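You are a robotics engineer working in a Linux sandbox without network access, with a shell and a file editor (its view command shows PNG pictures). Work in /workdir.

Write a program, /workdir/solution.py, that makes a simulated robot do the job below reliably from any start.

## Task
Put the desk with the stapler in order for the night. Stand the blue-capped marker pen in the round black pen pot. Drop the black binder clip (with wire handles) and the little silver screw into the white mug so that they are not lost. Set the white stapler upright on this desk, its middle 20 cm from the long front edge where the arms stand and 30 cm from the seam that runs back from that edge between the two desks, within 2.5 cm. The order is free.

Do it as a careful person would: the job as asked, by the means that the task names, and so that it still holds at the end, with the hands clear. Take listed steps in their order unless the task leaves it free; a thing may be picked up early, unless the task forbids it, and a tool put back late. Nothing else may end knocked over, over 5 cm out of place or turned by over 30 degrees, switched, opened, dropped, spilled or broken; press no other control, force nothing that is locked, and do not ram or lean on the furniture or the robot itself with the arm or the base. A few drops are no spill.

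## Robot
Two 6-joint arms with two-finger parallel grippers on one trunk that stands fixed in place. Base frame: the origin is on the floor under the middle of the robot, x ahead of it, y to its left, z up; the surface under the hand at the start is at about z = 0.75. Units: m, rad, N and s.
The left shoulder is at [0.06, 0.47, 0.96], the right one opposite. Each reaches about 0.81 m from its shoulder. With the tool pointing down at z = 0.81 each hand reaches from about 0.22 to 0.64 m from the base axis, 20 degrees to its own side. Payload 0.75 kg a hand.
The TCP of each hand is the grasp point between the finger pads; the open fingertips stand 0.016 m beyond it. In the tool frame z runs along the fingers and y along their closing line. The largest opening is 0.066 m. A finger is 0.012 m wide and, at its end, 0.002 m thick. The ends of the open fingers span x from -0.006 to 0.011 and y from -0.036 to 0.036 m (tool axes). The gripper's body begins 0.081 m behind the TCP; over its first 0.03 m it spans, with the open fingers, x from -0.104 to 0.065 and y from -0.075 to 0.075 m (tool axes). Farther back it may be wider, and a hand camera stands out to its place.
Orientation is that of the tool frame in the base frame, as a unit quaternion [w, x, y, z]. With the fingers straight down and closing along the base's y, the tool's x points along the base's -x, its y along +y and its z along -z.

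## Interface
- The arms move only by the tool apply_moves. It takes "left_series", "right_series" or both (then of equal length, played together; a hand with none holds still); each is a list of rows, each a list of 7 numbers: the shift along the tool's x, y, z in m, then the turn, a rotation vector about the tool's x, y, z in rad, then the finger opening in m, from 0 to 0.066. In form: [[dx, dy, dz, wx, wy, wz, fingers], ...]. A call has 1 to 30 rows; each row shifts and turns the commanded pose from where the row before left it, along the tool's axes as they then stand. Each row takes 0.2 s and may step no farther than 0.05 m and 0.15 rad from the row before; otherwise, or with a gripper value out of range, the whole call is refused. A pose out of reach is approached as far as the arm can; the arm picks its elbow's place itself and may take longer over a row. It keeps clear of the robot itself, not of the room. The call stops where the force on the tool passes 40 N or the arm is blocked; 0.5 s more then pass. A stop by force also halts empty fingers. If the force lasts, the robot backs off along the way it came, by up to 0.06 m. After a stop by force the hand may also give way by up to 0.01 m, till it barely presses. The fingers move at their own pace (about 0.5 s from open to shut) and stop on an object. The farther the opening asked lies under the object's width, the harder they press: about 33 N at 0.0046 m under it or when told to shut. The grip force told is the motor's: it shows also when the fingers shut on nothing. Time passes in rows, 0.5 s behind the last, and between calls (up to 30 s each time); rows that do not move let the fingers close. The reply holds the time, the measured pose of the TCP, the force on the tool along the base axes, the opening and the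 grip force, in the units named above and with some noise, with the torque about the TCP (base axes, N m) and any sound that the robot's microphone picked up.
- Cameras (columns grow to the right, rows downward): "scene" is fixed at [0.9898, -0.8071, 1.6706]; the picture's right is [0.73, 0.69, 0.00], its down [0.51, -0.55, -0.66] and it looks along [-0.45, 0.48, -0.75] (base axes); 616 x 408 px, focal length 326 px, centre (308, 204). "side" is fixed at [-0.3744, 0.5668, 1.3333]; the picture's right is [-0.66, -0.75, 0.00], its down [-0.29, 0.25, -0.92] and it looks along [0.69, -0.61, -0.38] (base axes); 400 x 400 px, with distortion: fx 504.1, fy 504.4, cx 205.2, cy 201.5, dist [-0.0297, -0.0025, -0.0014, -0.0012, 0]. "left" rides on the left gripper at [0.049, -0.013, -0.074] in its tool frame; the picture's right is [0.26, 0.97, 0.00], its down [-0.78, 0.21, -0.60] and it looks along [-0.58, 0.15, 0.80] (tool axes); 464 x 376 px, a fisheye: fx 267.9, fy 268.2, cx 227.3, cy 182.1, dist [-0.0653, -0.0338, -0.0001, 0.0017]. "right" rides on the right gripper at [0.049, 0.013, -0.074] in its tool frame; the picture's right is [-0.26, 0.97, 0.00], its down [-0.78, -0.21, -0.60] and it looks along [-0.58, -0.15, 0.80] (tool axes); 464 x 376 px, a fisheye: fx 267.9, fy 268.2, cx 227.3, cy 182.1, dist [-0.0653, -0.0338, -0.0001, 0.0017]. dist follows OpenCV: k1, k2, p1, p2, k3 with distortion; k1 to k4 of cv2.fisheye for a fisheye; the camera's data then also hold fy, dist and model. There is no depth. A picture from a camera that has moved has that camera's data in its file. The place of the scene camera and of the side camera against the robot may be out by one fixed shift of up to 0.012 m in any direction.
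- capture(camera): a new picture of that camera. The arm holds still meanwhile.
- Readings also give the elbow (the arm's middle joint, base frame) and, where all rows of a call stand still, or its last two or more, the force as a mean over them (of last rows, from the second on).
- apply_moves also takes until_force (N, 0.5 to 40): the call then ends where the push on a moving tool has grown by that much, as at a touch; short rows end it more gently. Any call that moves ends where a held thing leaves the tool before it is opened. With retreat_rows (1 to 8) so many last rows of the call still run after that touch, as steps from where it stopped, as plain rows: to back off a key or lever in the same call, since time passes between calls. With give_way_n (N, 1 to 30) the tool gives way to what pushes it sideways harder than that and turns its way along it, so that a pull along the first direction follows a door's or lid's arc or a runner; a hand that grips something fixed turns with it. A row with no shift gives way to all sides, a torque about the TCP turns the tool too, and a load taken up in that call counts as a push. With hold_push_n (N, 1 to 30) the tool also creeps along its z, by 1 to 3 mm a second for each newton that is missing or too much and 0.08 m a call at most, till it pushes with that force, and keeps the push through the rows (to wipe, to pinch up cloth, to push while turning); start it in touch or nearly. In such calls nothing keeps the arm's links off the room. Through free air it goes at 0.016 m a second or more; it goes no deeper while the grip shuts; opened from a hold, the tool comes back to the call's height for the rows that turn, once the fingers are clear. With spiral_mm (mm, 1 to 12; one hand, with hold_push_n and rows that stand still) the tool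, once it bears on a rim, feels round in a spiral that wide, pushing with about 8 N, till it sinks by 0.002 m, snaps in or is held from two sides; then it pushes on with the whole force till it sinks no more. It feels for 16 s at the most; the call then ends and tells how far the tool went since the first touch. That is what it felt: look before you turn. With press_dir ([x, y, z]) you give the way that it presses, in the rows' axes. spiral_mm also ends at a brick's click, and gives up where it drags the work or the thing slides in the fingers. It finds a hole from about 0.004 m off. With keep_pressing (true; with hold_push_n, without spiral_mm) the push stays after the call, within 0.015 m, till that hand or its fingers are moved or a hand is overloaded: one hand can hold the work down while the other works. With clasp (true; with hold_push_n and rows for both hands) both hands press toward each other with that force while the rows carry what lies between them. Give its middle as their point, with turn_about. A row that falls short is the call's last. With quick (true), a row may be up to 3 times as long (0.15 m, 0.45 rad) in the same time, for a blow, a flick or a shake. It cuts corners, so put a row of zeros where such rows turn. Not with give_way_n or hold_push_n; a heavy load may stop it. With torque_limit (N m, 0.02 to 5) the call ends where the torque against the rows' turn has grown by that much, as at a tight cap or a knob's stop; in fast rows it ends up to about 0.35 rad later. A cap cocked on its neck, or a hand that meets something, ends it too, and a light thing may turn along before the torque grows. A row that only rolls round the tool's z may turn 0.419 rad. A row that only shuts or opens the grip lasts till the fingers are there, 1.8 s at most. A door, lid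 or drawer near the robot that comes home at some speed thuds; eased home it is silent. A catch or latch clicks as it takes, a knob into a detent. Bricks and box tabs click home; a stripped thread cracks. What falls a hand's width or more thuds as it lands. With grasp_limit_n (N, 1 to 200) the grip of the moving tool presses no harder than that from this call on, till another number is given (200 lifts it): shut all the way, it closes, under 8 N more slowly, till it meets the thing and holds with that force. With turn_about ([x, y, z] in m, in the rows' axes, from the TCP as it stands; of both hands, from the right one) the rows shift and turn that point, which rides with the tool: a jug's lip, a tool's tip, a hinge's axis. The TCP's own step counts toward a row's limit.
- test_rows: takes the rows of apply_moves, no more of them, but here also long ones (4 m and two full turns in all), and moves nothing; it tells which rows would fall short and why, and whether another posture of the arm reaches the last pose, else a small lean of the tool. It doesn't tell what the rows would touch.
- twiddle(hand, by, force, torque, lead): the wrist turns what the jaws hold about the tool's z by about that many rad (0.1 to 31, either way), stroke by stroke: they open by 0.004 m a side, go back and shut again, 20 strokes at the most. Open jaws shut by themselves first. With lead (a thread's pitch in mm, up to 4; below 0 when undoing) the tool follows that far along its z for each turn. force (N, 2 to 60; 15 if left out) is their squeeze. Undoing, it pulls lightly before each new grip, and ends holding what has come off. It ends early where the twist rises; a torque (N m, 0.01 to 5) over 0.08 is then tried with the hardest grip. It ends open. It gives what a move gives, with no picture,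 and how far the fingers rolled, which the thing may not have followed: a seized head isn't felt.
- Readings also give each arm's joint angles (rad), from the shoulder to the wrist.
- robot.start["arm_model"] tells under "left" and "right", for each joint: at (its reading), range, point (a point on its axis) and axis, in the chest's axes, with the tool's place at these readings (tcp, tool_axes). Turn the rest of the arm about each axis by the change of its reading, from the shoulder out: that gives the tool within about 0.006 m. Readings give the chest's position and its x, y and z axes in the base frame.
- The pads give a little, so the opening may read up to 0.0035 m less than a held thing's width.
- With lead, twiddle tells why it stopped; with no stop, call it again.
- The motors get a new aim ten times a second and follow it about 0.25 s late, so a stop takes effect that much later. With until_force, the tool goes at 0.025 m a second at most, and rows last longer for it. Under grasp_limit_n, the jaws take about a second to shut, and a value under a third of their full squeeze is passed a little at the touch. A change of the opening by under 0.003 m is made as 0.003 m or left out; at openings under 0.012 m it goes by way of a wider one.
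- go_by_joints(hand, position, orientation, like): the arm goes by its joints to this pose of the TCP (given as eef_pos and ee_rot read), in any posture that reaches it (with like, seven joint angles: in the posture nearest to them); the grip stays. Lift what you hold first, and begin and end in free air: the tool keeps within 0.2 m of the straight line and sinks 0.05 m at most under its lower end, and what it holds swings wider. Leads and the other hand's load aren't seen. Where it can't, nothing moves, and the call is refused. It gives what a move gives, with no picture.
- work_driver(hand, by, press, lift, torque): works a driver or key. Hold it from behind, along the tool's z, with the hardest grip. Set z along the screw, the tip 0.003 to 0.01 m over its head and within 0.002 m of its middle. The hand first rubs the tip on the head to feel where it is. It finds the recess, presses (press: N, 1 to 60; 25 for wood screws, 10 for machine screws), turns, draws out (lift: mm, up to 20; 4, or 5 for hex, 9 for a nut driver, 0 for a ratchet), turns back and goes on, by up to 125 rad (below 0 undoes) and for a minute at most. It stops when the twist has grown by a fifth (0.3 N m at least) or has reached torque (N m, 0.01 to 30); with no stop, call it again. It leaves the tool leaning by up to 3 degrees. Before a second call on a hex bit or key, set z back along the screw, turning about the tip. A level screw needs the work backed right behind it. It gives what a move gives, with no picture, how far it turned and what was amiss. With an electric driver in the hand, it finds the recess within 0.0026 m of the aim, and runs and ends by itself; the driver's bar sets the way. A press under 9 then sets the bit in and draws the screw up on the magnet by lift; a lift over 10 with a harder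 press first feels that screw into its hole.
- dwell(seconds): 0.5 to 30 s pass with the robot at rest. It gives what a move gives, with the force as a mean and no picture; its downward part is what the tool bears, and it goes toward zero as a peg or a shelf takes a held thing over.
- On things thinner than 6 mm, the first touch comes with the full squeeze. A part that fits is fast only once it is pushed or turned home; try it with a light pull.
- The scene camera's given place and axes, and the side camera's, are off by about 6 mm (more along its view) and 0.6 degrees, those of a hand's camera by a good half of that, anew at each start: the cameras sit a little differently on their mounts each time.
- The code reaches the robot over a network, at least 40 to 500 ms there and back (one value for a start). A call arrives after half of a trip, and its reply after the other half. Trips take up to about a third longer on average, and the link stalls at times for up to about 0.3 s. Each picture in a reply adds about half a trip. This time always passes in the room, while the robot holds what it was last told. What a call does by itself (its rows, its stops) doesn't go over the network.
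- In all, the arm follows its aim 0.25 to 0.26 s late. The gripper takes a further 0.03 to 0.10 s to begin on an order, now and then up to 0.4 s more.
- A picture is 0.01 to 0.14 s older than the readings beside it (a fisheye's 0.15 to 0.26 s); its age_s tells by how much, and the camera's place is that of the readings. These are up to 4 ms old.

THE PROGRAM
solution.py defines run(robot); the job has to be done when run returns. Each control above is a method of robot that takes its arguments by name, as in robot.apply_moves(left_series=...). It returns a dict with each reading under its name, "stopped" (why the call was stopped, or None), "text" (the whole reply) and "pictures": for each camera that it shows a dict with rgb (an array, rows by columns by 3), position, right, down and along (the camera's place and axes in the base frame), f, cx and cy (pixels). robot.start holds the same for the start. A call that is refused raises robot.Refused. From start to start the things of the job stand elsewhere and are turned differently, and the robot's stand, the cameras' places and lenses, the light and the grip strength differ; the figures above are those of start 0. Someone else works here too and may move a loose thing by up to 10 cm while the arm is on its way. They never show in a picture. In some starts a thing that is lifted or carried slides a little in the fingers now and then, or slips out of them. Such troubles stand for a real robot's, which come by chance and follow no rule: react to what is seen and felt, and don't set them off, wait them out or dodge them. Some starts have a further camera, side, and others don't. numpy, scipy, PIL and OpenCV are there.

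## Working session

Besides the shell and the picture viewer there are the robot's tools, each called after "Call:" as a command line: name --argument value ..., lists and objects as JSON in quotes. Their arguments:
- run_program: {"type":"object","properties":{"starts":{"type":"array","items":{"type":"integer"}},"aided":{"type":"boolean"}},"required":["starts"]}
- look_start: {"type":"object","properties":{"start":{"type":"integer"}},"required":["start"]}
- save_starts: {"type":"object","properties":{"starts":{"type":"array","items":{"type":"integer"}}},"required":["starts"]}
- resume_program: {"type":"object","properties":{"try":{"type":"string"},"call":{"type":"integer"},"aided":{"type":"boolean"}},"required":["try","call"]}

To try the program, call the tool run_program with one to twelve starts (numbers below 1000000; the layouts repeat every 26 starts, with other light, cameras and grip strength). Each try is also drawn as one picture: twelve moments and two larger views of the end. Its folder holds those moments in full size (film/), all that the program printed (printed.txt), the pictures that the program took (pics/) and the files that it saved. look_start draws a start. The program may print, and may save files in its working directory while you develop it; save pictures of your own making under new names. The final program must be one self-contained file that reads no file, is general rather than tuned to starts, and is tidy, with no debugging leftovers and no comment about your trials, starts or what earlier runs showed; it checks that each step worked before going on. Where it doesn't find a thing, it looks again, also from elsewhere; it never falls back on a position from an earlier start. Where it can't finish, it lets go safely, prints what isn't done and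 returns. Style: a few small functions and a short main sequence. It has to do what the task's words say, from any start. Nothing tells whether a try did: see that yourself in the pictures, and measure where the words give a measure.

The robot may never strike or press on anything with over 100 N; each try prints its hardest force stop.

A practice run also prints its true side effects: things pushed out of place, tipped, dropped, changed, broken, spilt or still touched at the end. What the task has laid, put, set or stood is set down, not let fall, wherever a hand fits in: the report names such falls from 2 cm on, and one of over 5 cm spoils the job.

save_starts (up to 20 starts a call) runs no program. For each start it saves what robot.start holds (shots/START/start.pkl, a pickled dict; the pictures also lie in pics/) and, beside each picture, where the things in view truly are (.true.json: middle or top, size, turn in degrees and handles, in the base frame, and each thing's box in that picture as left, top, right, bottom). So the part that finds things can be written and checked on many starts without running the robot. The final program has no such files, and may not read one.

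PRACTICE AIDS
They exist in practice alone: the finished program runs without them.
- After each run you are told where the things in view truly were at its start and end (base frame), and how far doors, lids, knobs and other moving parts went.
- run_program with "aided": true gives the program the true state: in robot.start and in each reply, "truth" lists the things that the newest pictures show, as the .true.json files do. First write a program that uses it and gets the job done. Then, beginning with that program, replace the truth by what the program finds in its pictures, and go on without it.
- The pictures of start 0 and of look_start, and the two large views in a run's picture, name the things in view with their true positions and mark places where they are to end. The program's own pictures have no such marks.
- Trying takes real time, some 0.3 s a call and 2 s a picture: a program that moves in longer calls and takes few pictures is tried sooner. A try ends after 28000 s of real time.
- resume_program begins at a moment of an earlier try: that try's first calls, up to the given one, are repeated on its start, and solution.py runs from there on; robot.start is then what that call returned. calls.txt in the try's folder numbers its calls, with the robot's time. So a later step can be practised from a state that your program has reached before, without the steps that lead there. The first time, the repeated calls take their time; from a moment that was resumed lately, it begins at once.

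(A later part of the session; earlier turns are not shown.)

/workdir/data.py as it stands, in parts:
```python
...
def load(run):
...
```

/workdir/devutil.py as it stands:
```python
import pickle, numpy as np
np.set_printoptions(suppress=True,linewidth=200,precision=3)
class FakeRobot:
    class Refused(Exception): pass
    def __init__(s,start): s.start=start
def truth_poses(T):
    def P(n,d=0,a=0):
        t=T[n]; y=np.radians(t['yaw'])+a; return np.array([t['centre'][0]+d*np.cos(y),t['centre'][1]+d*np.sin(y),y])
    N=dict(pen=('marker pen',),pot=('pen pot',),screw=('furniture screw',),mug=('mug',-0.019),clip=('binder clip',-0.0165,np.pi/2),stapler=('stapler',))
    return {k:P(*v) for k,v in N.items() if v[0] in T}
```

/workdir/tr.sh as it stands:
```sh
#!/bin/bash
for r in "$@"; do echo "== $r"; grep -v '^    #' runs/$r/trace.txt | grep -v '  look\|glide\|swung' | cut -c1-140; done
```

```bash
cd /workdir && sed -n 520,1030p sol.py
```

```text
# ---------------------------------------------------------------- the desk

# Where a hand takes pictures of its half of the desk (x, y, yaw), and how far aside of there in later rounds.
SURVEY = ((0.28, 0.36, -45), (0.39, 0.20, 0), (0.48, 0.38, -45),
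          (0.48, 0.30, -90), (0.40, 0.40, -135), (0.39, 0.12, -135))
ASIDES = (0, 0.035, 0.07)
SIGHT = np.array([-0.21, 0.0, 0.978])  # a line of sight past the fingers, in the tool's axes
# The things as blocks (x, half length, half width, rounding, height) in their own frames.
SOLIDS = {"pen": [(0, 0.058, 0, 0.01, 0.02)], "clip": [(0, 0.01, 0.016, 0, 0.017), (0.027, 0.016, 0.006, 0, 0.01)],
          "screw": [(0, 0, 0, 0.008, 0.013)], "stapler": [(0, 0.059, 0.016, 0, 0.06)],
          "pot": [(0, 0, 0, 0.04, 0.098)], "mug": [(0, 0, 0, 0.04, 0.095), (0.05, 0.017, 0, 0.013, 0.085)]}
POT_WITH_PEN = [(0, 0, 0, 0.05, 0.135)]
# The robot's own base plate and shoulders, and the space to keep out of till the desk has been seen.
STAND = [(-0.1, 0, 0, 0.29, 0.6, 0, 0.80, 0.85), *[(0.06, y, 0, 0, 0, 0.085, 0.85, 1.0) for y in (-0.47, 0.47)]]
UNEXPLORED = [(0.5, 0, 0, 0.5, 0.7, 0, DESK, 0.87), (0.8, 0, 0, 0.13, 0.7, 0, DESK, 0.97)]


class Desk:
    """What is known of the desk: its seams and the pose (x, y, yaw) of each thing on it."""

    def __init__(self, robot):
        self.arms = [Arm(robot, name) for name in ("left", "right")]
        self.back, self.seam, self.at, self.misses, self.tried = None, None, {}, [], []

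    def goal(self):
        return np.array([self.back - DESK_DEPTH + FROM_FRONT, self.seam - FROM_SEAM])

    def blocks(self, *without):
        """All that an arm has to keep clear of."""
        if self.back is None:
            return [*STAND, *UNEXPLORED]
        partition = (self.back - 0.008, self.seam - 0.58, 0, 0.018, 0.41, 0, DESK, 0.975)
        clutter = (self.back, self.seam - 0.60, 0, 0.086, 0.35, 0, DESK, 0.82)
        solids = SOLIDS if "pen" in (*self.at, *without) else {**SOLIDS, "pot": POT_WITH_PEN}
        things = [(*placed(np.array([[x, 0, 0]]), pose)[0, :2], pose[2], *size, DESK, DESK + height)
                  for name, pose in self.at.items() if name not in without for x, *size, height in solids[name]]
        return [*STAND, partition, clutter, *things]

    def park(self, arm):
        if abs(arm.joints() - PARK).max() > 0.2:
            arm.swing(PARK, self.blocks())

    def use(self, arm):
        """Make way for this arm."""
        self.park(self.arms[1 - self.arms.index(arm)])

    def survey(self, arm, aside=0.0):
        """Pictures of this arm's half of the desk from above."""
        self.use(arm)
        side, views = arm.side, []
        for x, y, yaw in SURVEY:
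            rot = turn("ZY", side * (np.radians(yaw) - aside * 10), 0.35) @ DOWN
            with suppress(Retry):
                arm.swing(arm.solve(np.array([x, side * (y + aside), 1.04]), rot)[0], self.blocks())
            views.append(arm.look())
        return views

    def explore(self, aside):
        """Calibrate both hands, and find the seams and the things."""
        views = []
        for arm in self.arms:
            own = self.survey(arm, aside)
            arm.mount = fit_mount(own)
            for view in own:
                view.place()
            arm.calibrate(fit_slack(own))
            for view in own:
                view.place()
            views += own
        self.seam = find_seam(views, 1, (0.25, 0.65), (0.25, 0.9))
        self.back = find_seam(views, 0, (0.6, 0.95), (self.seam - 0.15, self.seam + 0.15))
        for name in THINGS:
            self.locate(name, views)
        self.measure_seams()

    def measure_seams(self):
        """Look at the seams from straight above, where the hand's errors matter least."""
        arm, views = self.arms[0], []
        self.use(arm)
        crossing, beside_goal = (self.back - 0.04, self.seam, 2.6, 0.7), (self.goal()[0], self.seam - 0.02, -1.57, 0.3)
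        for x, y, yaw, tilt in (crossing, beside_goal):
            arm.swing(arm.solve(np.array([x, y, 0.91]), turn("ZY", yaw, tilt) @ DOWN)[0], self.blocks())
            views.append(arm.look())
        self.seam = find_seam(views, 1, (self.seam - 0.04, self.seam + 0.04), (0.25, self.back))
        self.back = find_seam(views, 0, (self.back - 0.04, self.back + 0.04), (self.seam - 0.12, self.seam + 0.12))

    def locate(self, name, views, within=None):
        """Find a thing in these pictures, anywhere or within a distance of its known place; True if it is there."""
        known, close = self.at.get(name), len(views) == 1
        low, high = (0.15, -0.45), (self.back - 0.09, self.seam + 0.15)
        if within:
            low, high = known[:2] - within, known[:2] + within + 0.001
        step = 0.003 if name in ROUND else 0.006
        spots = np.stack(np.meshgrid(*map(np.arange, low, high, (step, step)), indexing="ij"), -1)
        yaws = known[2] + np.arange(-1, 2) * np.pi / 12 if close else np.arange(24) * np.pi / 12
        found = [(pose, score - (0 if close else self.doubt(name, pose)))
                 for pose, score in find(views, name, spots, np.zeros(1) if name in ROUND else yaws)]
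        pose, score = max(found, key=lambda pair: pair[1])
        if name == "mug":
            pose[2] = known[2] if close else find_handle(views, pose)
        there = score > (SURE_CLOSE if close else SURE[name])
        if there:
            self.at[name] = pose
        elif within:
            self.misses.append((name, known))
        return there

    def doubt(self, name, pose):
        """What speaks against a find: something else stands or looks alike there, or it was sought there in vain."""
        taken = distance(np.r_[pose[:2], DESK + 0.005], self.blocks(name)) < 0
        alike = pose[0] > self.back - 0.12 or abs(pose[1] - self.seam) < 0.012
        in_vain = sum(missed == name and np.linalg.norm((place - pose)[:2]) < 0.03 for missed, place in self.misses)
        return (taken + 0.3 * alike) * (name in GRIPS) + 0.15 * in_vain

    def lookouts(self, arm, name, away, lean, like):
        """Joint angles, near to like and apart from each other, at which the camera sees a thing past the fingers."""
        rots = turn("ZY", *grid(np.arange(24) * np.pi / 12, np.arange(-1.2, 1.0, 0.2)).T) @ DOWN
        eyes = np.r_[self.at[name][:2], DESK] - away * rots @ SIGHT
        joints, room = arm.solve(eyes - rots @ arm.mount, rots)
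        gap = arm.clearance(joints, self.blocks(), OPEN, arm.load)
        costs = 4 * abs(np.arccos((-rots[:, 2] @ SIGHT).clip(-1, 1)) - lean) + 0.15 * abs(joints - like).sum(1)
        costs += 8 * (0.25 - room).clip(0) + 100 * (0.04 - gap).clip(0)
        while True:
            best = costs.argmin()
            yield joints[best]
            costs += 3 * (1 - np.linalg.norm(eyes - eyes[best], axis=1) / 0.2).clip(0)

    def inspect(self, arm, name):
        """Find a thing in pictures of its surroundings from three sides, or else by a search."""
        self.use(arm)
        views = []
        for joints in itertools.islice(self.lookouts(arm, name, 0.35, 0.45, arm.joints()), 3):
            arm.swing(joints, self.blocks())
            views.append(arm.look())
        if not self.locate(name, views, 0.12):
            self.search(name)

    def search(self, name):
        """Look for a thing all over the desk, and again from other places; note where the others are now."""
        self.at.pop(name, None)
        for aside in ASIDES:
            views = [view for arm in self.arms for view in self.survey(arm, aside)]
            for other in THINGS:
                if other == name or other in self.at:
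                    self.locate(other, views)
            if name in self.at:
                return
        raise Lost(f"the {name} was not found")


# ---------------------------------------------------------------- planning

# Where a thing may be grasped (own frame), the opening before and the widths when held, the degrees by which the
# closing line may be skewed (with their costs) or rolled, and the thing's container.
Grip = namedtuple("Grip", "points opening widths skews rolls home")
GRIPS = {
    "pen": Grip([(x, 0, 0.009) for x in (0.046, -0.046, 0)], 0.045, (0.012, 0.024), {0: 0, 12: 3}, (0, 10), "pot"),
    "screw": Grip([(0, 0, 0.006)], 0.032, (0.003, 0.015), dict.fromkeys(range(0, 91, 15), 0), (0, 10), "mug"),
    "clip": Grip([(-0.002, 0, 0.007)], 0.054, (0.025, 0.04), {0: 0, 12: 0.6, 24: 3}, (0, 10), "mug"),
    "stapler": Grip([(-0.010, 0, 0.013)], 0.052, (0.022, 0.037), {0: 0, 8: 0.4, 16: 2}, (0, 8, 16, 22), None),
}
Hold = namedtuple("Hold", "arm point rot")  # the pads' place and the tool's axes in the held thing's frame
Move = namedtuple("Move", "cost stops rot planned")  # the tool's stops and axes for a thing at the planned pose


def tip_height(rot, opening):
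    """How far the lowest corner of the fingertips lies above the TCP."""
    return (rot[..., 2, :] @ grid((0, 0.01), (-opening / 2, opening / 2), [0.016]).T).min(-1)


def load_of(name, hold):
    """The held thing as balls (x, y, z, radius) in the tool's frame."""
    balls = np.array([[x + along, 0, height / 2, max(width + rounding, 0.4 * height)]
                      for x, length, width, rounding, height in SOLIDS[name]
                      for along in np.linspace(-length, length, 7) * (1 - 0.7 * min(width / (length + 1e-9), 1))])
    return np.c_[(balls[:, :3] - hold.point) @ hold.rot + PAD, balls[:, 3]]


def cheapest(arm, costs, stops, rots, planned, blocks, opening, load=NO_LOAD):
    """Of several ways, each a row of stops with one orientation, the cheapest that has room; None if none has."""
    joints, room = arm.solve(stops, rots[:, None])
    able = (room.min(1) > 0) & (np.ptp(joints, axis=1).max(1) < 1)
    if not able.any():
        return None
    gap = arm.clearance(joints[able], blocks, opening, load, at_work=True).min(1)
    costs = costs[able] + 60 * (0.025 - gap).clip(0) + 3 * (0.25 - room[able].min(1)).clip(0)
    costs += np.where(gap < 0, np.inf, 0.03 * abs(joints[able, 0] - arm.joints()).sum(1))
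    best = costs.argmin()
    return Move(costs[best], stops[able][best], rots[able][best], planned) if gap[best] >= 0 else None


def plan_grasp(desk, name, pose, hold):
    """The stops: at the thing, just above it, and far enough back to see all of it."""
    grip = GRIPS[name]
    skews, rolls = grid(*[np.union1d(a, np.negative(a)) for a in (list(grip.skews), grip.rolls)]).T
    rots = turn("ZX", pose[2] + np.radians(skews), np.radians(rolls)) @ hold.rot
    positions = placed(np.array([hold.point]), pose)[0] - rots @ PAD
    positions[:, 2] = np.maximum(positions[:, 2], DESK + 0.001 - tip_height(rots, grip.opening))
    costs = np.array([grip.skews[abs(skew)] for skew in skews]) + 0.15 * abs(rolls)
    costs += (1 - abs(hold.rot[2, 2])) * (5 if name in ROUND else 2.5)
    costs += 1.5 * max(-hold.rot[2, 0], 0) * (name != "pen")
    stops = np.stack([positions, positions + 0.025 * UP, positions - 0.09 * rots[..., 2]], 1)
    return cheapest(hold.arm, costs, stops, rots, pose, desk.blocks(name), grip.opening)


def plan_release(desk, name, hold, spot=None):
    """Where to let go of the thing: in its container or on its goal, or on a spot (x, y, yaw) of the desk.

    The stops: at that place, just above it, and clear above it."""
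    home = GRIPS[name].home if spot is None else None
    place = desk.at[home] if home else np.r_[desk.goal(), 0] if spot is None else spot
    yaws = np.arange(24) * np.pi / 12 if spot is None else spot[2:]
    if home == "pot":
        end = np.sign(hold.point[0])
        pitches = -end * np.radians([90, 82, 98, 75, 105])
        anchor, heights = (-end * 0.025, 0, 0.009), (0.05, 0.165, 0.165)
    elif home == "mug":
        pitches = np.radians(np.arange(-45, 46, 15))
        anchor, heights = (0.008 * (name == "clip"), 0, 0), (0.098 if name == "clip" else 0.085, 0.145, 0.145)
    else:
        pitches, anchor, heights = [0], (0, 0, 0), (0, 0.025, 0.09)
    yaws, pitches = grid(yaws, pitches).T
    turned = turn("ZY", yaws, pitches)
    rots = turned @ hold.rot
    stops = (np.r_[place[:2], DESK] + turned @ (hold.point - anchor) - rots @ PAD)[:, None] + np.outer(heights, UP)
    costs = {"pot": 5 * abs(np.cos(pitches)) + 2 * (1 + rots[:, 2, 2] - rots[:, 2, 0].clip(None, 0)),
             "mug": 3 * (1 + rots[:, 2, 2]) + 0.3 * abs(pitches), None: 0 * yaws}[home]
    blocks, load = desk.blocks(name, "mug" if home == "mug" else None), NO_LOAD if home else load_of(name, hold)
    return cheapest(hold.arm, costs, stops, rots, place, blocks, GRIPS[name].widths[1] + 0.012, load)


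def plan_transfer(desk, name, pose, spot=None):
    """The best hold and grasp of a thing at this pose from which the same hand can deliver it, or None."""
    plans, grip = [], GRIPS[name]
    arms = desk.arms[:1] if spot is None and not grip.home else desk.arms
    points = grip.points[:2] if spot is None else grip.points[-1:]
    for arm, point, flip, tilt in itertools.product(arms, points, (0, np.pi), np.radians(np.arange(-48, 49, 8))):
        hold = Hold(arm, np.array(point), turn("ZY", flip, tilt) @ DOWN)
        grasp = plan_grasp(desk, name, pose, hold)
        release = grasp and plan_release(desk, name, hold, spot)
        if release:
            failures = sum(old.arm is arm and (old.point == point).all() and np.allclose(old.rot, hold.rot, atol=0.2)
                           for old, place in desk.tried if np.linalg.norm((place - pose)[:2]) < 0.02)
            plans.append((grasp.cost + release.cost + 0.5 * failures, hold, grasp))
    return min(plans, key=lambda plan: plan[0])[1:] if plans else None


def plan_route(desk, name):
    """Hold, grasp and a spot to set the thing down for a second grasp; the spot is None where one grasp will do."""
    pose, others = desk.at[name], desk.blocks(name)
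    spots = grid(np.arange(0.34, 0.55, 0.1), np.arange(-0.16, 0.25, 0.08), np.arange(4) * np.pi / 2)
    room = distance(placed(np.zeros((1, 3)), spots)[:, 0], others).clip(None, 0.15)
    for spot in [None, *spots[np.argsort(0.1 * abs(spots[:, 1]) - room)[:24]]]:
        plan = plan_transfer(desk, name, pose, spot)
        if plan and (spot is None or plan_transfer(desk, name, spot)):
            return *plan, spot
    desk.misses.append((name, pose))
    raise Retry(f"no way to take the {name}")


def follow(move, pose):
    """A move's stops and orientation for a thing that has turned out to be at this pose."""
    spin = turn("Z", pose[2] - move.planned[2])
    return np.r_[pose[:2], 0] + (move.stops - np.r_[move.planned[:2], 0]) @ spin.T, spin @ move.rot


# ---------------------------------------------------------------- handling

def check_held(arm, name):
    low, high = GRIPS[name].widths
    if not low < arm.width() < high:
        raise Retry(f"the {name} is not in the fingers (opening {arm.width():.3f} m)")


def aim_at(desk, arm, name):
    """Refine a thing's pose from a close picture. Of the stapler, white on white, only the long edges show."""
    view, known = arm.look(), desk.at[name]
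    if name == "stapler":
        poses = known + np.outer(np.arange(-0.015, 0.015, 0.001), [-np.sin(known[2]), np.cos(known[2]), 0])
        scores = gaussian_filter1d(likeness(view, name, poses)[0], 1)
        desk.at[name], there = poses[scores.argmax()], scores.max() > 0.12
    else:
        there = desk.locate(name, [view], 0.027)
    if not there:
        raise Retry(f"the {name} is not where it was")


def approach(desk, name):
    """Bring an open hand to where it sees the thing as the plan has it."""
    for _ in range(3):
        hold, grasp, spot = plan_route(desk, name)
        desk.use(hold.arm)
        desk.tried.append((hold, grasp.planned))
        hold.arm.swing(hold.arm.solve(grasp.stops[2], grasp.rot)[0], desk.blocks())
        hold.arm.grip(GRIPS[name].opening)
        aim_at(desk, hold.arm, name)
        off = desk.at[name] - grasp.planned
        if np.linalg.norm(off[:2]) < 0.02 and abs(wrap(off[2])) < 0.25:
            return hold, grasp, spot
    raise Retry(f"the {name} is never where it was seen")


def touch_desk(arm, position, rot):
    """Lower the open fingers onto the desk, which shows the hand's true height."""
    arm.feel(np.r_[position[:2], DESK - tip_height(rot, arm.fingers) - 0.016], rot)
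    position, rot = arm.pose()
    height = position[2] + tip_height(rot, arm.fingers) - DESK
    if height > 0.009:
        raise Retry("the fingers came down on something")
    arm.shift[2] -= height


def pick(desk, name):
    """Grasp a thing and lift it a little; how it is held, where it lay, and the spot for a second grasp."""
    hold, grasp, spot = approach(desk, name)
    arm = hold.arm
    stops, rot = follow(grasp, desk.at[name])
    arm.glide(stops[2], rot)
    if arm.feel(stops[1], rot, 0.006):
        raise Retry(f"something is in the way above the {name}")
    if name != "stapler":
        aim_at(desk, arm, name)
        stops, rot = follow(grasp, desk.at[name])
        arm.glide(stops[1], rot)
    touch_desk(arm, stops[0], rot)
    arm.glide(stops[0], rot)
    arm.grip(0)
    origin = desk.at[name]
    if arm.width() < 0.003:
        desk.misses.append((name, origin))
    check_held(arm, name)
    arm.load = load_of(name, hold)
    del desk.at[name]
    arm.glide(stops[1], rot)
    check_held(arm, name)
    return hold, origin, spot


def lower(arm, name, release, beyond):
    """Lower the held thing to a release's first stop, or beyond it till it stands; False if it met something early."""
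    arm.glide(release.stops[1], release.rot)
    check_held(arm, name)
    arm.feel(release.stops[0] - beyond * UP, release.rot, 0.004)
    return arm.pose()[0][2] < release.stops[0][2] + 0.024


def let_go(arm, name, release):
    arm.load = NO_LOAD
    arm.grip(arm.width() + (0.012 if name in ("screw", "clip") else 0.02))
    arm.glide(release.stops[2], release.rot, 0.01)
    arm.grip(OPEN)


def set_down(desk, name, hold, spot):
    """Set the held thing on a spot of the desk, or on its goal."""
    release = plan_release(desk, name, hold, spot)
    if not release:
        raise Retry(f"no room to set the {name} down")
    desk.use(hold.arm)
    hold.arm.carry(release.stops[1], release.rot, desk.blocks())
    lower(hold.arm, name, release, 0.02)
    let_go(hold.arm, name, release)
    along = release.rot @ hold.rot[0]
    desk.at[name] = np.r_[release.planned[:2], np.arctan2(along[1], along[0])]


def watch(desk, arm, home, like):
    """A picture of a container from above. One that is no longer where it was is sought first."""
    for _ in range(3):
        desk.use(arm)
        arm.swing(next(desk.lookouts(arm, home, 0.28, 0, like)), desk.blocks())
        view, known = arm.look(), desk.at[home]
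        if not desk.locate(home, [view], 0.027):
            desk.inspect(arm, home)
        elif np.linalg.norm((desk.at[home] - known)[:2]) < 0.02:
            return view
    raise Retry(f"the {home} is never where it was seen")


def inside(view, pose, height, radius):
    """A small map of what shows on a disc in a container, against the shade of the desk."""
    points = np.insert(grid(*[np.linspace(-radius, radius, 81)] * 2), 2, height, 1)
    shades = view.read("grey", placed(points, pose * [1, 1, 0])) - np.nanpercentile(view.layers["grey"], 70)
    return np.where(np.hypot(*points.T[:2]) < radius, shades, np.nan).reshape(81, 81)


def look_into(desk, home):
    """A map of what the mug's floor or the pot's mouth shows."""
    if home not in desk.at:
        desk.search(home)
    view = watch(desk, desk.arms[int(desk.at[home][1] < 0.05)], home, PARK)
    return inside(view, desk.at[home], *{"mug": (0.01, 0.04), "pot": (0.09, 0.036)}[home])


def floor_shows(desk, arm, home):
    """Whether the container's dark floor is still seen beyond the fingers."""
    shades = inside(arm.look(), desk.at[home], 0.01, 0.03)
    return np.sum(shades < -0.9) >= 0.25 * np.isfinite(shades).sum()


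def something_new(before, after):
    """How many cells of a container's map are far lighter or darker than anything near them was before."""
    high = maximum_filter(np.nan_to_num(before, nan=np.inf), 7)
    low = minimum_filter(np.nan_to_num(before, nan=-np.inf), 7)
    after = after - np.nanmedian(after - before)
    return np.sum((after > high + 0.19) | (after < low - 0.19))


def gauge_pen(view, hold):
    """How the pen really sits in the fingers, in which it may slide and tip, from the edges of its blue parts."""
    end, (places, signs) = np.sign(hold.point[0]), np.transpose(BLUE_EDGES)
    arcs = np.where(places * end > 0.065, -0.0085, 0.0085)[:, None, None] * turn("X", np.linspace(-0.5, 0.5, 5))[..., 2]
    arcs += np.outer(places, [1, 0, 0])[:, None] + 0.009 * UP
    changes = grid(np.arange(-15, 16), [0], np.arange(-6, 10), np.arange(-20, 31)) * [0.001, 0, 0.001, 0.02]
    points, rots = hold.point + changes[:, :3], turn("Y", end * changes[:, 3]) @ hold.rot
    pixels = view.tool_pixels((arcs - points[:, None, None]) @ rots[:, None] + PAD)
    step = 3 * end * view.arm.camera_axes[:2, 0]
    edges = (sample(view.blue, pixels + step) - sample(view.blue, pixels - step)).mean(-1) * signs
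    best = np.argmax(np.nansum(edges / (abs(edges) + 0.1), 1) - changes ** 2 @ [1000, 0, 3000, 1])
    tip = min(changes[best, 3], np.arcsin(abs(hold.rot[0, 0])) - END_ON)
    return Hold(hold.arm, points[best], turn("Y", end * tip) @ hold.rot)


def put_in(desk, name, hold):
    """Put the held thing into its container."""
    arm, home = hold.arm, GRIPS[name].home
    release = plan_release(desk, name, hold)
    for checked in (False, True):
        view = watch(desk, arm, home, arm.solve(release.stops[1], release.rot)[0] if release else arm.joints())
        check_held(arm, name)
        release = plan_release(desk, name, gauge_pen(view, hold) if name == "pen" else hold)
        if not release:
            break
        arm.swing(arm.solve(release.stops[1], release.rot)[0], desk.blocks(name))
        if lower(arm, name, release, 0.02 if home == "pot" else 0) and (checked or floor_shows(desk, arm, home)):
            return let_go(arm, name, release)
        arm.glide(release.stops[2], release.rot)
    raise Retry(f"the {name} would not go into the {home}")


def back_off(desk, name, hold, origin):
    """After a trouble: put back what is still held, and lift the open hands clear."""
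    for arm in desk.arms:
        with suppress(Retry):
            if hold and len(arm.load):
                check_held(arm, name)
                set_down(desk, name, hold, origin)
        with suppress(Retry):
            position, rot = arm.pose()
            if len(arm.load) and arm.width() > 0.003:
                arm.feel(np.r_[position[:2], DESK], rot, 0.006)
        with suppress(Retry):
            arm.load = NO_LOAD
            position, rot = arm.pose()
            if position[2] < 0.9:
                arm.grip(arm.width() + 0.012)
                arm.reach(position + 0.07 * UP, rot)
            arm.grip(OPEN)
    desk.at.pop(name, None)


def put_away(desk, name):
    """Bring one thing to its place, with several attempts; True once it is seen there."""
    home, before = GRIPS[name].home, None
    for _ in range(6):
        hold = origin = None
        try:
            if home:
                contents = look_into(desk, home)
                if before is not None and something_new(before, contents) > 10:
                    return True
                before = None
            if name not in desk.at:
                desk.search(name)
            if not home:
                desk.inspect(desk.arms[0], name)
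                if np.linalg.norm(desk.at[name][:2] - desk.goal()) < 0.01:
                    return True
            hold, origin, spot = pick(desk, name)
            if spot is not None or not home:
                set_down(desk, name, hold, spot)
            else:
                before = contents
                put_in(desk, name, hold)
        except Retry as trouble:
            print(trouble)
            back_off(desk, name, hold, origin)
            if isinstance(trouble, Lost):
                break
    return False


def run(robot):
    desk = Desk(robot)
    undone = list(GRIPS)
    for aside in ASIDES:
        with suppress(Retry):
            desk.explore(aside)
            for _ in range(2):
                undone = [name for name in undone if not put_away(desk, name)]
            break
    for arm in desk.arms:
        with suppress(Retry):
            desk.park(arm)
    for name in undone:
        print(f"Not done: the {name} was not seen in its place.")
```

```bash
cd /workdir && ls runs/019_start111 && ./tr.sh 019_start111 | head -220
```

```text
calls.pkl
calls.txt
film.png
printed.txt
solution.py
trace.txt
== 019_start111
slack (16,34,20) mount (493,-124,-744)
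slack (9,14,24) mount (528,121,-745)
seam (494)
seam (757)
  find pot 0 12 -> (604,-21) 0 deg score 0.47 next 0.22 err (-3,1) 0
  find mug 0 12 -> (358,370) 0 deg score 0.92 next 0.45 err (-2,-5) 0
handle 12 11.0
  find stapler 0 12 -> (613,188) 280 deg score 0.90 next 0.33 err (-4,-5) 1
  find pen 0 12 -> (340,-39) 258 deg score 0.83 next 0.49 err (-0,0) -1
  find clip 0 12 -> (453,182) 294 deg score 0.88 next 0.54 err (-3,-9) 1
  find screw 0 12 -> (231,385) 0 deg score 0.60 next 0.39 err (-6,-10) 0
seam (495)
seam (769)
  find pot 14 1 -> (607,-14) 0 deg score 0.48  err (-0,8) 0
PLAN pen right cost 0.24 point (46,0,9) tilt -16 roll -0 (331,-81,769) None
  find pen 15 1 -> (340,-36) 259 deg score 0.83  err (-0,3) 0
  feel False off (1,-0,0) herr (-0)
  find pen 16 1 -> (340,-37) 259 deg score 0.75  err (-0,2) 0
  feel True off (1,1,16) herr (-0)
PICKED pen w 19.1
  find pot 17 1 -> (607,-13) 0 deg score 0.53  err (-0,9) 0
  gauge (4,0,3) tip -1
  feel True off (1,-0,16) herr (-0)
  floor True
PUT_IN pen None
  find pot 19 1 -> (606,-14) 0 deg score 0.38  err (-1,8) 0
  new 753
PUT_AWAY pen True
  find mug 20 1 -> (359,369) 0 deg score 0.89  err (-1,-6) 0
PLAN screw left cost 1.31 point (0,0,6) tilt -8 roll 0 (227,384,768) None
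  find screw 21 1 -> (241,389) 0 deg score 0.63  err (4,-6) 0
  feel False off (0,-1,0) herr (-0)
  find screw 22 1 -> (243,391) 0 deg score 0.58  err (6,-4) 0
  feel True off (-5,2,31) herr (-0)
RETRY in pick the fingers came down on something
BACKED OFF
  find mug 23 1 -> (359,370) 0 deg score 0.89  err (-1,-6) 0
  find pot 24 12 -> (604,-21) 0 deg score 0.47 next 0.18 err (-3,1) 0
  find mug 24 12 -> (358,370) 0 deg score 0.92 next 0.36 err (-2,-5) 0
handle 12 11.0
  find stapler 24 12 -> (613,188) 279 deg score 0.89 next 0.28 err (-4,-5) 0
  find clip 24 12 -> (454,182) 294 deg score 0.89 next 0.51 err (-3,-9) 1
  find screw 24 12 -> (233,384) 0 deg score 0.66 next 0.41 err (-4,-11) 0
PLAN screw left cost 1.30 point (0,0,6) tilt 16 roll 0 (238,379,766) None
  find screw 36 1 -> (234,388) 0 deg score 0.59  err (-3,-7) 0
  feel False off (0,-1,1) herr (-0)
  find screw 37 1 -> (234,389) 0 deg score 0.51  err (-3,-6) 0
  feel True off (-0,0,15) herr (-0)
RETRY in pick the screw is not in the fingers (opening 0.000 m)
BACKED OFF
  find mug 38 1 -> (360,369) 0 deg score 0.89  err (0,-6) 0
  find pot 39 12 -> (603,-22) 0 deg score 0.48 next 0.19 err (-4,-0) 0
  find mug 39 12 -> (358,370) 0 deg score 0.92 next 0.36 err (-2,-5) 0
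handle 12 11.0
  find stapler 39 12 -> (613,187) 279 deg score 0.89 next 0.24 err (-4,-6) 0
  find clip 39 12 -> (453,182) 294 deg score 0.88 next 0.51 err (-3,-9) 1
  find screw 39 12 -> (216,382) 0 deg score 0.79 next 0.41 err (-5,-11) 0
PLAN screw left cost 2.24 point (0,0,6) tilt 32 roll 0 (223,387,765) None
  find screw 51 1 -> (222,385) 0 deg score 0.76  err (1,-8) 0
  feel False off (1,1,0) herr (0)
  find screw 52 1 -> (220,386) 0 deg score 0.74  err (-1,-7) 0
  feel True off (2,-1,27) herr (0)
RETRY in pick the fingers came down on something
BACKED OFF
  find mug 53 1 -> (360,369) 0 deg score 0.89  err (1,-6) 0
  find pot 54 12 -> (604,-22) 0 deg score 0.47 next 0.19 err (-3,0) 0
  find mug 54 12 -> (358,370) 0 deg score 0.92 next 0.38 err (-1,-6) 0
handle 12 11.0
  find stapler 54 12 -> (614,187) 279 deg score 0.89 next 0.26 err (-3,-6) 0
  find clip 54 12 -> (454,182) 294 deg score 0.89 next 0.52 err (-2,-9) 1
  find screw 54 12 -> (217,382) 0 deg score 0.79 next 0.41 err (-4,-11) 0
PLAN screw left cost 1.84 point (0,0,6) tilt -8 roll 0 (213,382,768) None
  find screw 66 1 -> (224,387) 0 deg score 0.74  err (3,-6) 0
  feel True off (-2,1,20) herr (0)
RETRY in pick something is in the way above the screw
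BACKED OFF
  find mug 67 1 -> (359,369) 0 deg score 0.88  err (0,-7) 0
  find pot 68 12 -> (604,-22) 0 deg score 0.46 next 0.21 err (-3,-0) 0
  find mug 68 12 -> (358,369) 0 deg score 0.92 next 0.38 err (-1,-6) 0
handle 12 11.0
  find stapler 68 12 -> (614,188) 279 deg score 0.89 next 0.26 err (-3,-5) 0
  find clip 68 12 -> (454,182) 295 deg score 0.88 next 0.51 err (-3,-9) 2
  find screw 68 12 -> (217,381) 0 deg score 0.77 next 0.44 err (-4,-12) 0
PLAN screw left cost 2.43 point (0,0,6) tilt -24 roll 0 (215,381,770) None
  find screw 80 1 -> (225,389) 0 deg score 0.73  err (4,-4) 0
  feel False off (0,0,1) herr (0)
  find screw 81 1 -> (226,390) 0 deg score 0.71  err (5,-3) 0
  feel True off (1,-1,15) herr (0)
PICKED screw w 4.6
  find mug 82 1 -> (364,370) 0 deg score 0.88  err (4,-5) 0
  feel False off (-1,-0,0) herr (1)
  floor True
PUT_IN screw None
  find mug 84 1 -> (359,368) 0 deg score 0.89  err (-0,-7) 0
  new 63
PUT_AWAY screw True
  find mug 85 1 -> (359,368) 0 deg score 0.89  err (-0,-7) 0
PLAN clip left cost 0.07 point (-2,0,7) tilt 0 roll 0 (455,179,767) None
  find clip 86 1 -> (455,182) 293 deg score 0.87  err (-1,-9) 0
  feel False off (-0,-0,-1) herr (1)
  find clip 87 1 -> (482,153) 288 deg score 0.09  err (37,47) -12
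RETRY in pick the clip is not where it was
BACKED OFF
  find mug 88 1 -> (359,369) 0 deg score 0.89  err (-0,-6) 0
  find pot 89 12 -> (604,-22) 0 deg score 0.47 next 0.21 err (-3,-0) 0
  find mug 89 12 -> (358,370) 0 deg score 0.93 next 0.39 err (-1,-5) 0
handle 12 11.0
  find stapler 89 12 -> (614,187) 279 deg score 0.89 next 0.26 err (-3,-6) 0
  find clip 89 12 -> (443,100) 300 deg score 0.86 next 0.52 err (-2,-6) -0
PLAN clip left cost 0.11 point (-2,0,7) tilt 0 roll 0 (445,98,767) None
  find clip 101 1 -> (443,98) 300 deg score 0.87  err (-2,-9) 0
  feel False off (-0,0,-3) herr (1)
  find clip 102 1 -> (443,100) 299 deg score 0.85  err (-2,-7) -1
  feel True off (2,-1,16) herr (1)
PICKED clip w 31.1
  find mug 103 1 -> (358,369) 0 deg score 0.89  err (-2,-6) 0
  feel False off (0,-1,0) herr (1)
  floor True
PUT_IN clip None
  find mug 105 1 -> (359,369) 0 deg score 0.89  err (0,-7) 0
  new 1501
PUT_AWAY clip True
  find stapler 106 3 -> (615,184) 280 deg score 0.84 next 0.36 err (-2,-9) 1
PLAN stapler left cost 0.79 point (-10,0,13) tilt 24 roll 0 (612,201,768) None
  feel False off (0,-1,-2) herr (1)
  feel True off (1,-2,17) herr (1)
PICKED stapler w 30.8
  feel True off (0,-2,20) herr (0)
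SET_DOWN stapler None
  find stapler 110 3 -> (353,192) 209 deg score 0.68 next 0.26 err (-4,-7) -0
PUT_AWAY stapler True
end calls 616 clock 863.8 real 1312
```

```bash
cd /workdir && grep -n "PLAN screw\|RETRY" runs/019_start111/trace.txt; awk '/PLAN screw/{c++} c==1' runs/019_start111/trace.txt | head -60 | cut -c1-200; cat runs/019_start111/printed.txt | tail -20
```

```text
251:PLAN screw left cost 1.31 point (0,0,6) tilt -8 roll 0 (227,384,768) None
307:RETRY in pick the fingers came down on something
365:PLAN screw left cost 1.30 point (0,0,6) tilt 16 roll 0 (238,379,766) None
433:RETRY in pick the screw is not in the fingers (opening 0.000 m)
490:PLAN screw left cost 2.24 point (0,0,6) tilt 32 roll 0 (223,387,765) None
548:RETRY in pick the fingers came down on something
605:PLAN screw left cost 1.84 point (0,0,6) tilt -8 roll 0 (213,382,768) None
643:RETRY in pick something is in the way above the screw
702:PLAN screw left cost 2.43 point (0,0,6) tilt -24 roll 0 (215,381,770) None
874:RETRY in pick the clip is not where it was
PLAN screw left cost 1.31 point (0,0,6) tilt -8 roll 0 (227,384,768) None
    #129 t177 go_by l n1 d(0,0,0) p (316,378,929) F (14,-4,1) w 66.0  
    #130 t179 go_by l n1 d(0,0,0) p (239,388,899) F (12,-3,-0) w 66.0  
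    #131 t180 go_by l n1 d(0,0,0) p (240,388,858) F (2,1,7) w 66.0  
  swung to (241,387,859)
    #132 t182 apply l n3 d(0,0,0) p (239,387,856) F (-1,-2,8) w 32.0  
  look 21 left
  find screw 21 1 -> (241,389) 0 deg score 0.63  err (4,-6) 0
    #134 t183 apply l n2 d(16,-1,-5) p (249,393,858) F (-11,2,-2) w 32.0  
    # miss (-14,-1,-12)
  glide off (1,0,1)
    #135 t184 apply l n2 d(-5,-1,8) p (250,392,853) F (2,1,7) w 32.0  
    # miss (-10,9,-1)
    #136 t185 apply l n2 d(-0,-1,5) p (248,393,848) F (2,-0,8) w 32.0  
    # miss (-7,1,-6)
    #137 t186 apply l n2 d(-2,1,6) p (247,391,842) F (4,-0,7) w 32.0  
    # miss (-13,12,-3)
    #138 t188 apply l n2 d(-0,-1,5) p (246,392,837) F (1,-2,7) w 32.0  
    # miss (-14,7,-6)
    #139 t189 apply l n2 d(-1,-0,5) p (245,392,832) F (2,-1,7) w 32.0  
    # miss (-18,1,-9)
    #140 t190 apply l n2 d(-2,1,6) p (242,390,826) F (3,-1,8) w 32.0  
    # miss (-9,15,-6)
    #141 t191 apply l n2 d(1,-2,5) p (242,391,820) F (3,-2,8) w 32.0  
    # miss (-14,4,-1)
    #142 t192 apply l n2 d(-2,2,6) p (241,390,815) F (4,0,8) w 32.0  
    # miss (-17,8,-3)
    #143 t193 apply l n2 d(-1,-0,5) p (239,389,810) F (3,-0,7) w 32.0  
    # miss (-11,12,-3)
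    #144 t194 apply l n2 d(0,-1,5) p (239,390,804) F (3,-3,7) w 32.0  
    # miss (-19,10,-8)
    #145 t195 apply l n2 d(-1,0,6) p (237,390,799) F (5,0,7) w 32.0  
    # miss (-14,-0,-8)
    #146 t196 apply l n2 d(-1,1,5) p (236,388,793) F (4,-1,7) w 32.0  
    # miss (-15,13,1)
  feel False off (0,-1,0) herr (-0)
  look 22 left
  find screw 22 1 -> (243,391) 0 deg score 0.58  err (6,-4) 0
    #148 t197 apply l n2 d(10,2,-3) p (240,390,792) F (-9,4,6) w 32.0  
    # miss (-14,0,2)
  glide off (1,-0,-0)
    #149 t198 apply l n2 d(-4,-3,6) p (241,390,790) F (4,-3,7) w 32.0  
    # miss (-19,5,-4)
    #150 t200 apply l n2 d(-1,-0,3) p (240,390,787) F (5,-2,7) w 32.0  
    # miss (-18,5,0)
    #151 t200 apply l n2 d(-0,-0,3) p (240,390,784) F (4,-1,8) w 32.0  
    # miss (-19,4,3)
    #152 t202 apply l n2 d(-0,-0,3) p (239,390,781) F (5,-0,7) w 32.0  
    # miss (-24,5,-3)
    #153 t203 apply l n2 d(-0,-0,3) p (239,390,781) F (5,-1,8) w 32.0  
    # miss (-28,5,-32)
    #154 t204 apply l n2 d(-0,-0,3) p (239,390,781) F (4,-0,8) w 32.0  
    # miss (-33,6,-62)
    #155 t205 apply l n2 d(3,2,-6) p (234,392,782) F (-0,-0,-11) w 32.0  
    # miss (65,-22,-6)
  feel True off (-5,2,31) herr (-0)
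RETRY in pick the fingers came down on something
    #156 t206 apply l n3 d(0,0,0) p (235,392,782) F (4,-1,-10) w 43.9  
    #157 t208 apply l n8 d(-4,1,-77) p (236,393,856) F (-1,-1,-11) w 43.9  
    # miss (-16,1,-50)
the fingers came down on something
the screw is not in the fingers (opening 0.000 m)
the fingers came down on something
something is in the way above the screw
the clip is not where it was
```

```bash
cd /workdir && cat dev.py
```

```text
"""Development wrapper: logs what sol.py does (never feeds the truth back)."""
import pickle, time, traceback, copy, numpy as np, sol
from devutil import truth_poses
CALLS=[]; LOG=[]; VIEWS=[]; TRUTH={}; F=None; STATE={}; BUDGET=650
def out(*a): print(*a,file=F,flush=True)
def r3(v,k=1e3): return '('+','.join('%.0f'%(x*k) for x in np.ravel(v))+')'
class Spy:
    def __init__(s,robot): s.r=robot; s.start=robot.start; s.Refused=robot.Refused; s.n=0; s.clock=0
    def __getattr__(s,name):
        f=getattr(s.r,name)
        def call(**k):
            if s.n>=BUDGET: raise RuntimeError('call budget')
            r=f(**k); s.n+=1
            for t in r.get('truth',[]) or []: TRUTH[t['name']]=t
            STATE['truth']=r.get('truth')
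            if name!='capture':
                CALLS.append((s.n,name,k,{a:b for a,b in r.items() if a not in ('pictures','truth')}))
                h=k.get('hand') or ('left' if 'left_series' in k else 'right'); s.clock=r['clock']
                extra=[l for l in r['text'].split('\n') if not l.startswith(('left_','right_','clock','chest'))]
                rows=np.array(k.get(h+'_series',[[0]*7]))
                out('    #%d t%.0f %s %s n%d d%s'%(s.n,r['clock'],name[:5],h[0],len(rows),r3(rows[:,:3].sum(0))),'p',r3(r[h+'_eef_pos']),'F',r3(r[h+'_force'],1),'w %.1f'%(r[h+'_grip_width']*1e3),r['stopped'] or '',' '.join(extra)[:200] if extra and (name=='apply_moves' and len(' '.join(extra))>90 or 'sound' in r['text'].lower()) else '')
            return r
        return call
def wrap(cls,name,show):
    f=getattr(cls,name)
    def g(*a,**k):
        try: r=f(*a,**k)
        except sol.Retry as e: out('RETRY in',name,e); raise
        show(r,*a,**k); return r
    setattr(cls,name,g)
def on_look(v,arm):
    v.id=len(VIEWS); v.truth=STATE['truth']; v.shift=arm.shift.copy(); VIEWS.append(v); out('  look',v.id,arm.name)
def on_find(r,views,name,spots,yaws):
    T=truth_poses(TRUTH).get(name); r=sorted(r,key=lambda a:-a[1]); p,s=r[0]
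    LOG.append(dict(name=name,views=[v.id for v in views],spots=(spots[0,0],spots[-1,-1]),yaws=np.array(yaws),pose=p.copy(),score=s,truth=T))
    other=max([b for a,b in r if np.linalg.norm((a-p)[:2])>0.03],default=0)
    out('  find',name,views[0].id,len(views),'->',r3(p[:2]),'%.0f deg'%np.degrees(p[2]),'score %.2f'%s,'next %.2f'%other if len(views)>1 else '','' if T is None else 'err %s %.0f'%(r3(p[:2]-T[:2]),0 if name in sol.ROUND else np.degrees(sol.wrap(p[2]-T[2]))))
def on_plan(r,desk,name,*a,**k):
    h,g,spot=r; out('PLAN',name,h.arm.name,'cost %.2f'%g.cost,'point',r3(h.point),'tilt %.0f'%np.degrees(np.arcsin(h.rot[2,0])),'roll %.0f'%np.degrees(np.arcsin(g.rot[2,1])),r3(g.stops[0]),spot)
def on_reach(r,a,p,rot): out('    # miss',r3(r,1e4))
def run(robot):
    global F
    F=open('trace.txt','w'); LOG.clear(); CALLS.clear(); VIEWS.clear(); TRUTH.clear(); t0=time.time()
    for t in robot.start.get('truth',[]) or []: TRUTH[t['name']]=t
    if not STATE.get('wrapped'):
        STATE['wrapped']=True
        wrap(sol.Arm,'look',on_look); wrap(sol,'find',on_find); wrap(sol,'plan_route',on_plan); wrap(sol.Arm,'reach',on_reach)
        wrap(sol,'find_seam',lambda r,*a:out('seam',r3(r)))
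        wrap(sol,'find_handle',lambda r,*a:out('handle %.0f'%np.degrees(r),TRUTH.get('mug',{}).get('yaw')))
        wrap(sol,'fit_slack',lambda r,v:out('slack',r3(r,573),'mount',r3(v[0].arm.mount,1e4)))
        wrap(sol.Arm,'feel',lambda r,a,p,*k,**kk:out('  feel',r,'off',r3(a.pose()[0]-p),'herr',r3(a.shift[2])))
        wrap(sol.Arm,'glide',lambda r,a,p,*k,**kk:out('  glide off',r3(a.pose()[0]-p)))
        wrap(sol.Arm,'swing',lambda r,a,*k,**kk:out('  swung to',r3(a.pose()[0])))
        wrap(sol,'floor_shows',lambda r,*k:out('  floor',r)); wrap(sol,'something_new',lambda r,*k:out('  new',r))
        wrap(sol,'gauge_pen',lambda r,v,h:out('  gauge',r3(r.point-h.point),'tip %.0f'%np.degrees(np.arcsin(abs(h.rot[0,0]))-np.arcsin(abs(r.rot[0,0])))))
        wrap(sol,'back_off',lambda r,*k:out('BACKED OFF'))
        wrap(sol,'pick',lambda r,d,n,*k:out('PICKED',n,'w %.1f'%(r[0].arm.width()*1e3)))
        for f in ('put_in','set_down','put_away'): wrap(sol,f,lambda r,d,n,*k,f=f:out(f.upper(),n,r))
    spy=Spy(robot)
    try: sol.run(spy)
    except Exception: out(traceback.format_exc()); print(traceback.format_exc()[-300:])
    out('end calls',spy.n,'clock',spy.clock,'real %.0f'%(time.time()-t0))
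    V=[dict(picture=v.picture,hand=v.arm.name,joints=v.joints,opening=v.opening,load=v.load,truth=v.truth,shift=v.shift,slack=v.arm.slack,mount=v.arm.mount) for v in VIEWS]
    pickle.dump(CALLS,open('calls.pkl','wb'))
    pickle.dump((robot.start,V,LOG),open('views.pkl','wb'))
```

```bash
cd /workdir && cat > t52.py <<'E'
import pickle,sys,numpy as np
C=pickle.load(open(f'runs/{sys.argv[1]}/calls.pkl','rb'))
for n,name,k,r in C:
    if int(sys.argv[2])<=n<=int(sys.argv[3]):
        h=k.get('hand') or ('left' if 'left_series' in k else 'right')
        print(n,name,r[h+'_eef_pos'],r[h+'_ee_rot'],r[h+'_force'],r[h+'_joint angles'],r['stopped'],[l for l in r['text'].split('\n') if not l.startswith(('left_','right_','clock','chest'))])
E
python t52.py 019_start111 150 155; sed -n 520,548p runs/019_start111/trace.txt | grep -v miss; sed -n 605,643p runs/019_start111/trace.txt | grep -v miss
```

```text
150 apply_moves [0.2403, 0.3901, 0.787] [0.013, 0.994, 0.102, -0.036] [4.7, -1.5, 7.4] [0.361, 0.058, 0.0, 2.634, 0.115, 0.504, -2.679] None ["left joints allow a turn about the tool's z of: [0.0, -5.236]"]
151 apply_moves [0.2399, 0.3902, 0.7836] [0.013, 0.994, 0.104, -0.036] [4.3, -0.8, 7.8] [0.361, 0.072, 0.0, 2.637, 0.119, 0.487, -2.679] None ["left joints allow a turn about the tool's z of: [0.0, -5.061]"]
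152 apply_moves [0.2393, 0.3904, 0.7809] [0.013, 0.994, 0.105, -0.035] [4.9, -0.3, 7.3] [0.361, 0.082, 0.0, 2.639, 0.122, 0.473, -2.681] None ["left joints allow a turn about the tool's z of: [0.0, -5.061]"]
153 apply_moves [0.2393, 0.3904, 0.7809] [0.013, 0.994, 0.105, -0.035] [4.8, -1.4, 8.4] [0.361, 0.082, 0.0, 2.639, 0.122, 0.473, -2.681] None ["left joints allow a turn about the tool's z of: [0.0, -5.061]"]
154 apply_moves [0.2393, 0.3904, 0.7809] [0.013, 0.994, 0.105, -0.035] [3.6, -0.4, 7.8] [0.361, 0.082, 0.0, 2.639, 0.122, 0.473, -2.681] None ["left joints allow a turn about the tool's z of: [0.0, -5.061]"]
155 apply_moves [0.2342, 0.3921, 0.7816] [0.008, 0.993, 0.104, -0.048] [-0.5, -0.3, -11.1] [0.361, 0.082, 0.0, 2.641, 0.117, 0.503, -2.677] None ["left joints allow a turn about the tool's z of: [0.0, -5.236]"]
    #272 t390 apply l n2 d(2,0,6) p (234,400,793) F (6,1,6) w 31.7  
    #273 t392 apply l n2 d(2,0,6) p (231,398,789) F (5,2,6) w 31.7  
    #274 t393 apply l n2 d(2,0,6) p (227,396,784) F (5,2,6) w 31.7  
  feel False off (1,1,0) herr (0)
  look 52 left
  find screw 52 1 -> (220,386) 0 deg score 0.74  err (-1,-7) 0
    #276 t394 apply l n2 d(-0,-0,0) p (226,396,784) F (6,0,4) w 31.7  
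  glide off (2,-1,0)
    #277 t395 apply l n2 d(-9,-5,-1) p (229,396,781) F (-10,1,5) w 31.7  
    #278 t396 apply l n2 d(5,5,7) p (228,395,778) F (5,-1,7) w 31.7  
    #279 t397 apply l n2 d(-1,1,3) p (226,396,775) F (6,-1,6) w 31.7  
    #280 t398 apply l n2 d(0,0,3) p (225,396,772) F (5,-1,6) w 31.7  
    #281 t399 apply l n2 d(-2,1,2) p (225,396,770) F (4,-2,8) w 31.7  
    #282 t400 apply l n2 d(-1,-1,3) p (225,396,769) F (-3,5,19) w 31.7  
    #283 t401 apply l n2 d(-1,-1,-2) p (226,396,768) F (1,2,10) w 31.7  
  feel True off (2,-1,27) herr (0)
RETRY in pick the fingers came down on something
PLAN screw left cost 1.84 point (0,0,6) tilt -8 roll 0 (213,382,768) None
    #317 t468 go_by r n1 d(0,0,0) p (392,-337,1117) F (14,7,7) w 66.0  
    #318 t469 go_by r n1 d(0,0,0) p (281,-473,1133) F (11,1,7) w 66.0  
  swung to (282,-470,1133)
    #319 t471 go_by l n1 d(0,0,0) p (290,436,1063) F (1,1,7) w 65.8  
    #320 t472 go_by l n1 d(0,0,0) p (268,403,991) F (0,2,7) w 65.8  
    #321 t474 go_by l n1 d(0,0,0) p (226,383,924) F (2,1,7) w 65.8  
    #322 t475 go_by l n1 d(0,0,0) p (226,382,857) F (2,0,7) w 65.8  
  swung to (227,381,859)
    #323 t476 apply l n3 d(0,0,0) p (225,381,857) F (1,-2,9) w 31.7  
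  look 66 left
  find screw 66 1 -> (224,387) 0 deg score 0.74  err (3,-6) 0
    #325 t478 apply l n2 d(13,-6,-5) p (234,388,857) F (-11,3,-2) w 31.7  
  glide off (1,-0,1)
    #326 t479 apply l n2 d(-5,0,9) p (234,387,852) F (2,1,7) w 31.7  
    #327 t480 apply l n2 d(-1,-1,5) p (233,388,847) F (3,-0,7) w 31.7  
    #328 t481 apply l n2 d(-2,1,5) p (230,387,841) F (2,1,8) w 31.7  
    #329 t482 apply l n2 d(-1,-1,5) p (230,388,836) F (2,0,6) w 31.7  
    #330 t483 apply l n2 d(-1,0,5) p (228,387,831) F (2,-2,9) w 31.7  
    #331 t484 apply l n2 d(-1,1,6) p (227,387,825) F (2,-1,8) w 31.7  
    #332 t485 apply l n2 d(-1,-1,5) p (226,388,820) F (0,0,5) w 31.7  
    #333 t486 apply l n2 d(-1,1,5) p (225,387,815) F (3,-0,8) w 31.7  
    #334 t487 apply l n2 d(-1,0,5) p (223,386,811) F (2,0,8) w 31.7  
    #335 t488 apply l n2 d(-0,-1,5) p (223,386,811) F (2,-0,8) w 31.7  
    #336 t489 apply l n2 d(2,2,-8) p (218,388,812) F (-2,1,-12) w 31.7  
  feel True off (-2,1,20) herr (0)
RETRY in pick something is in the way above the screw
```

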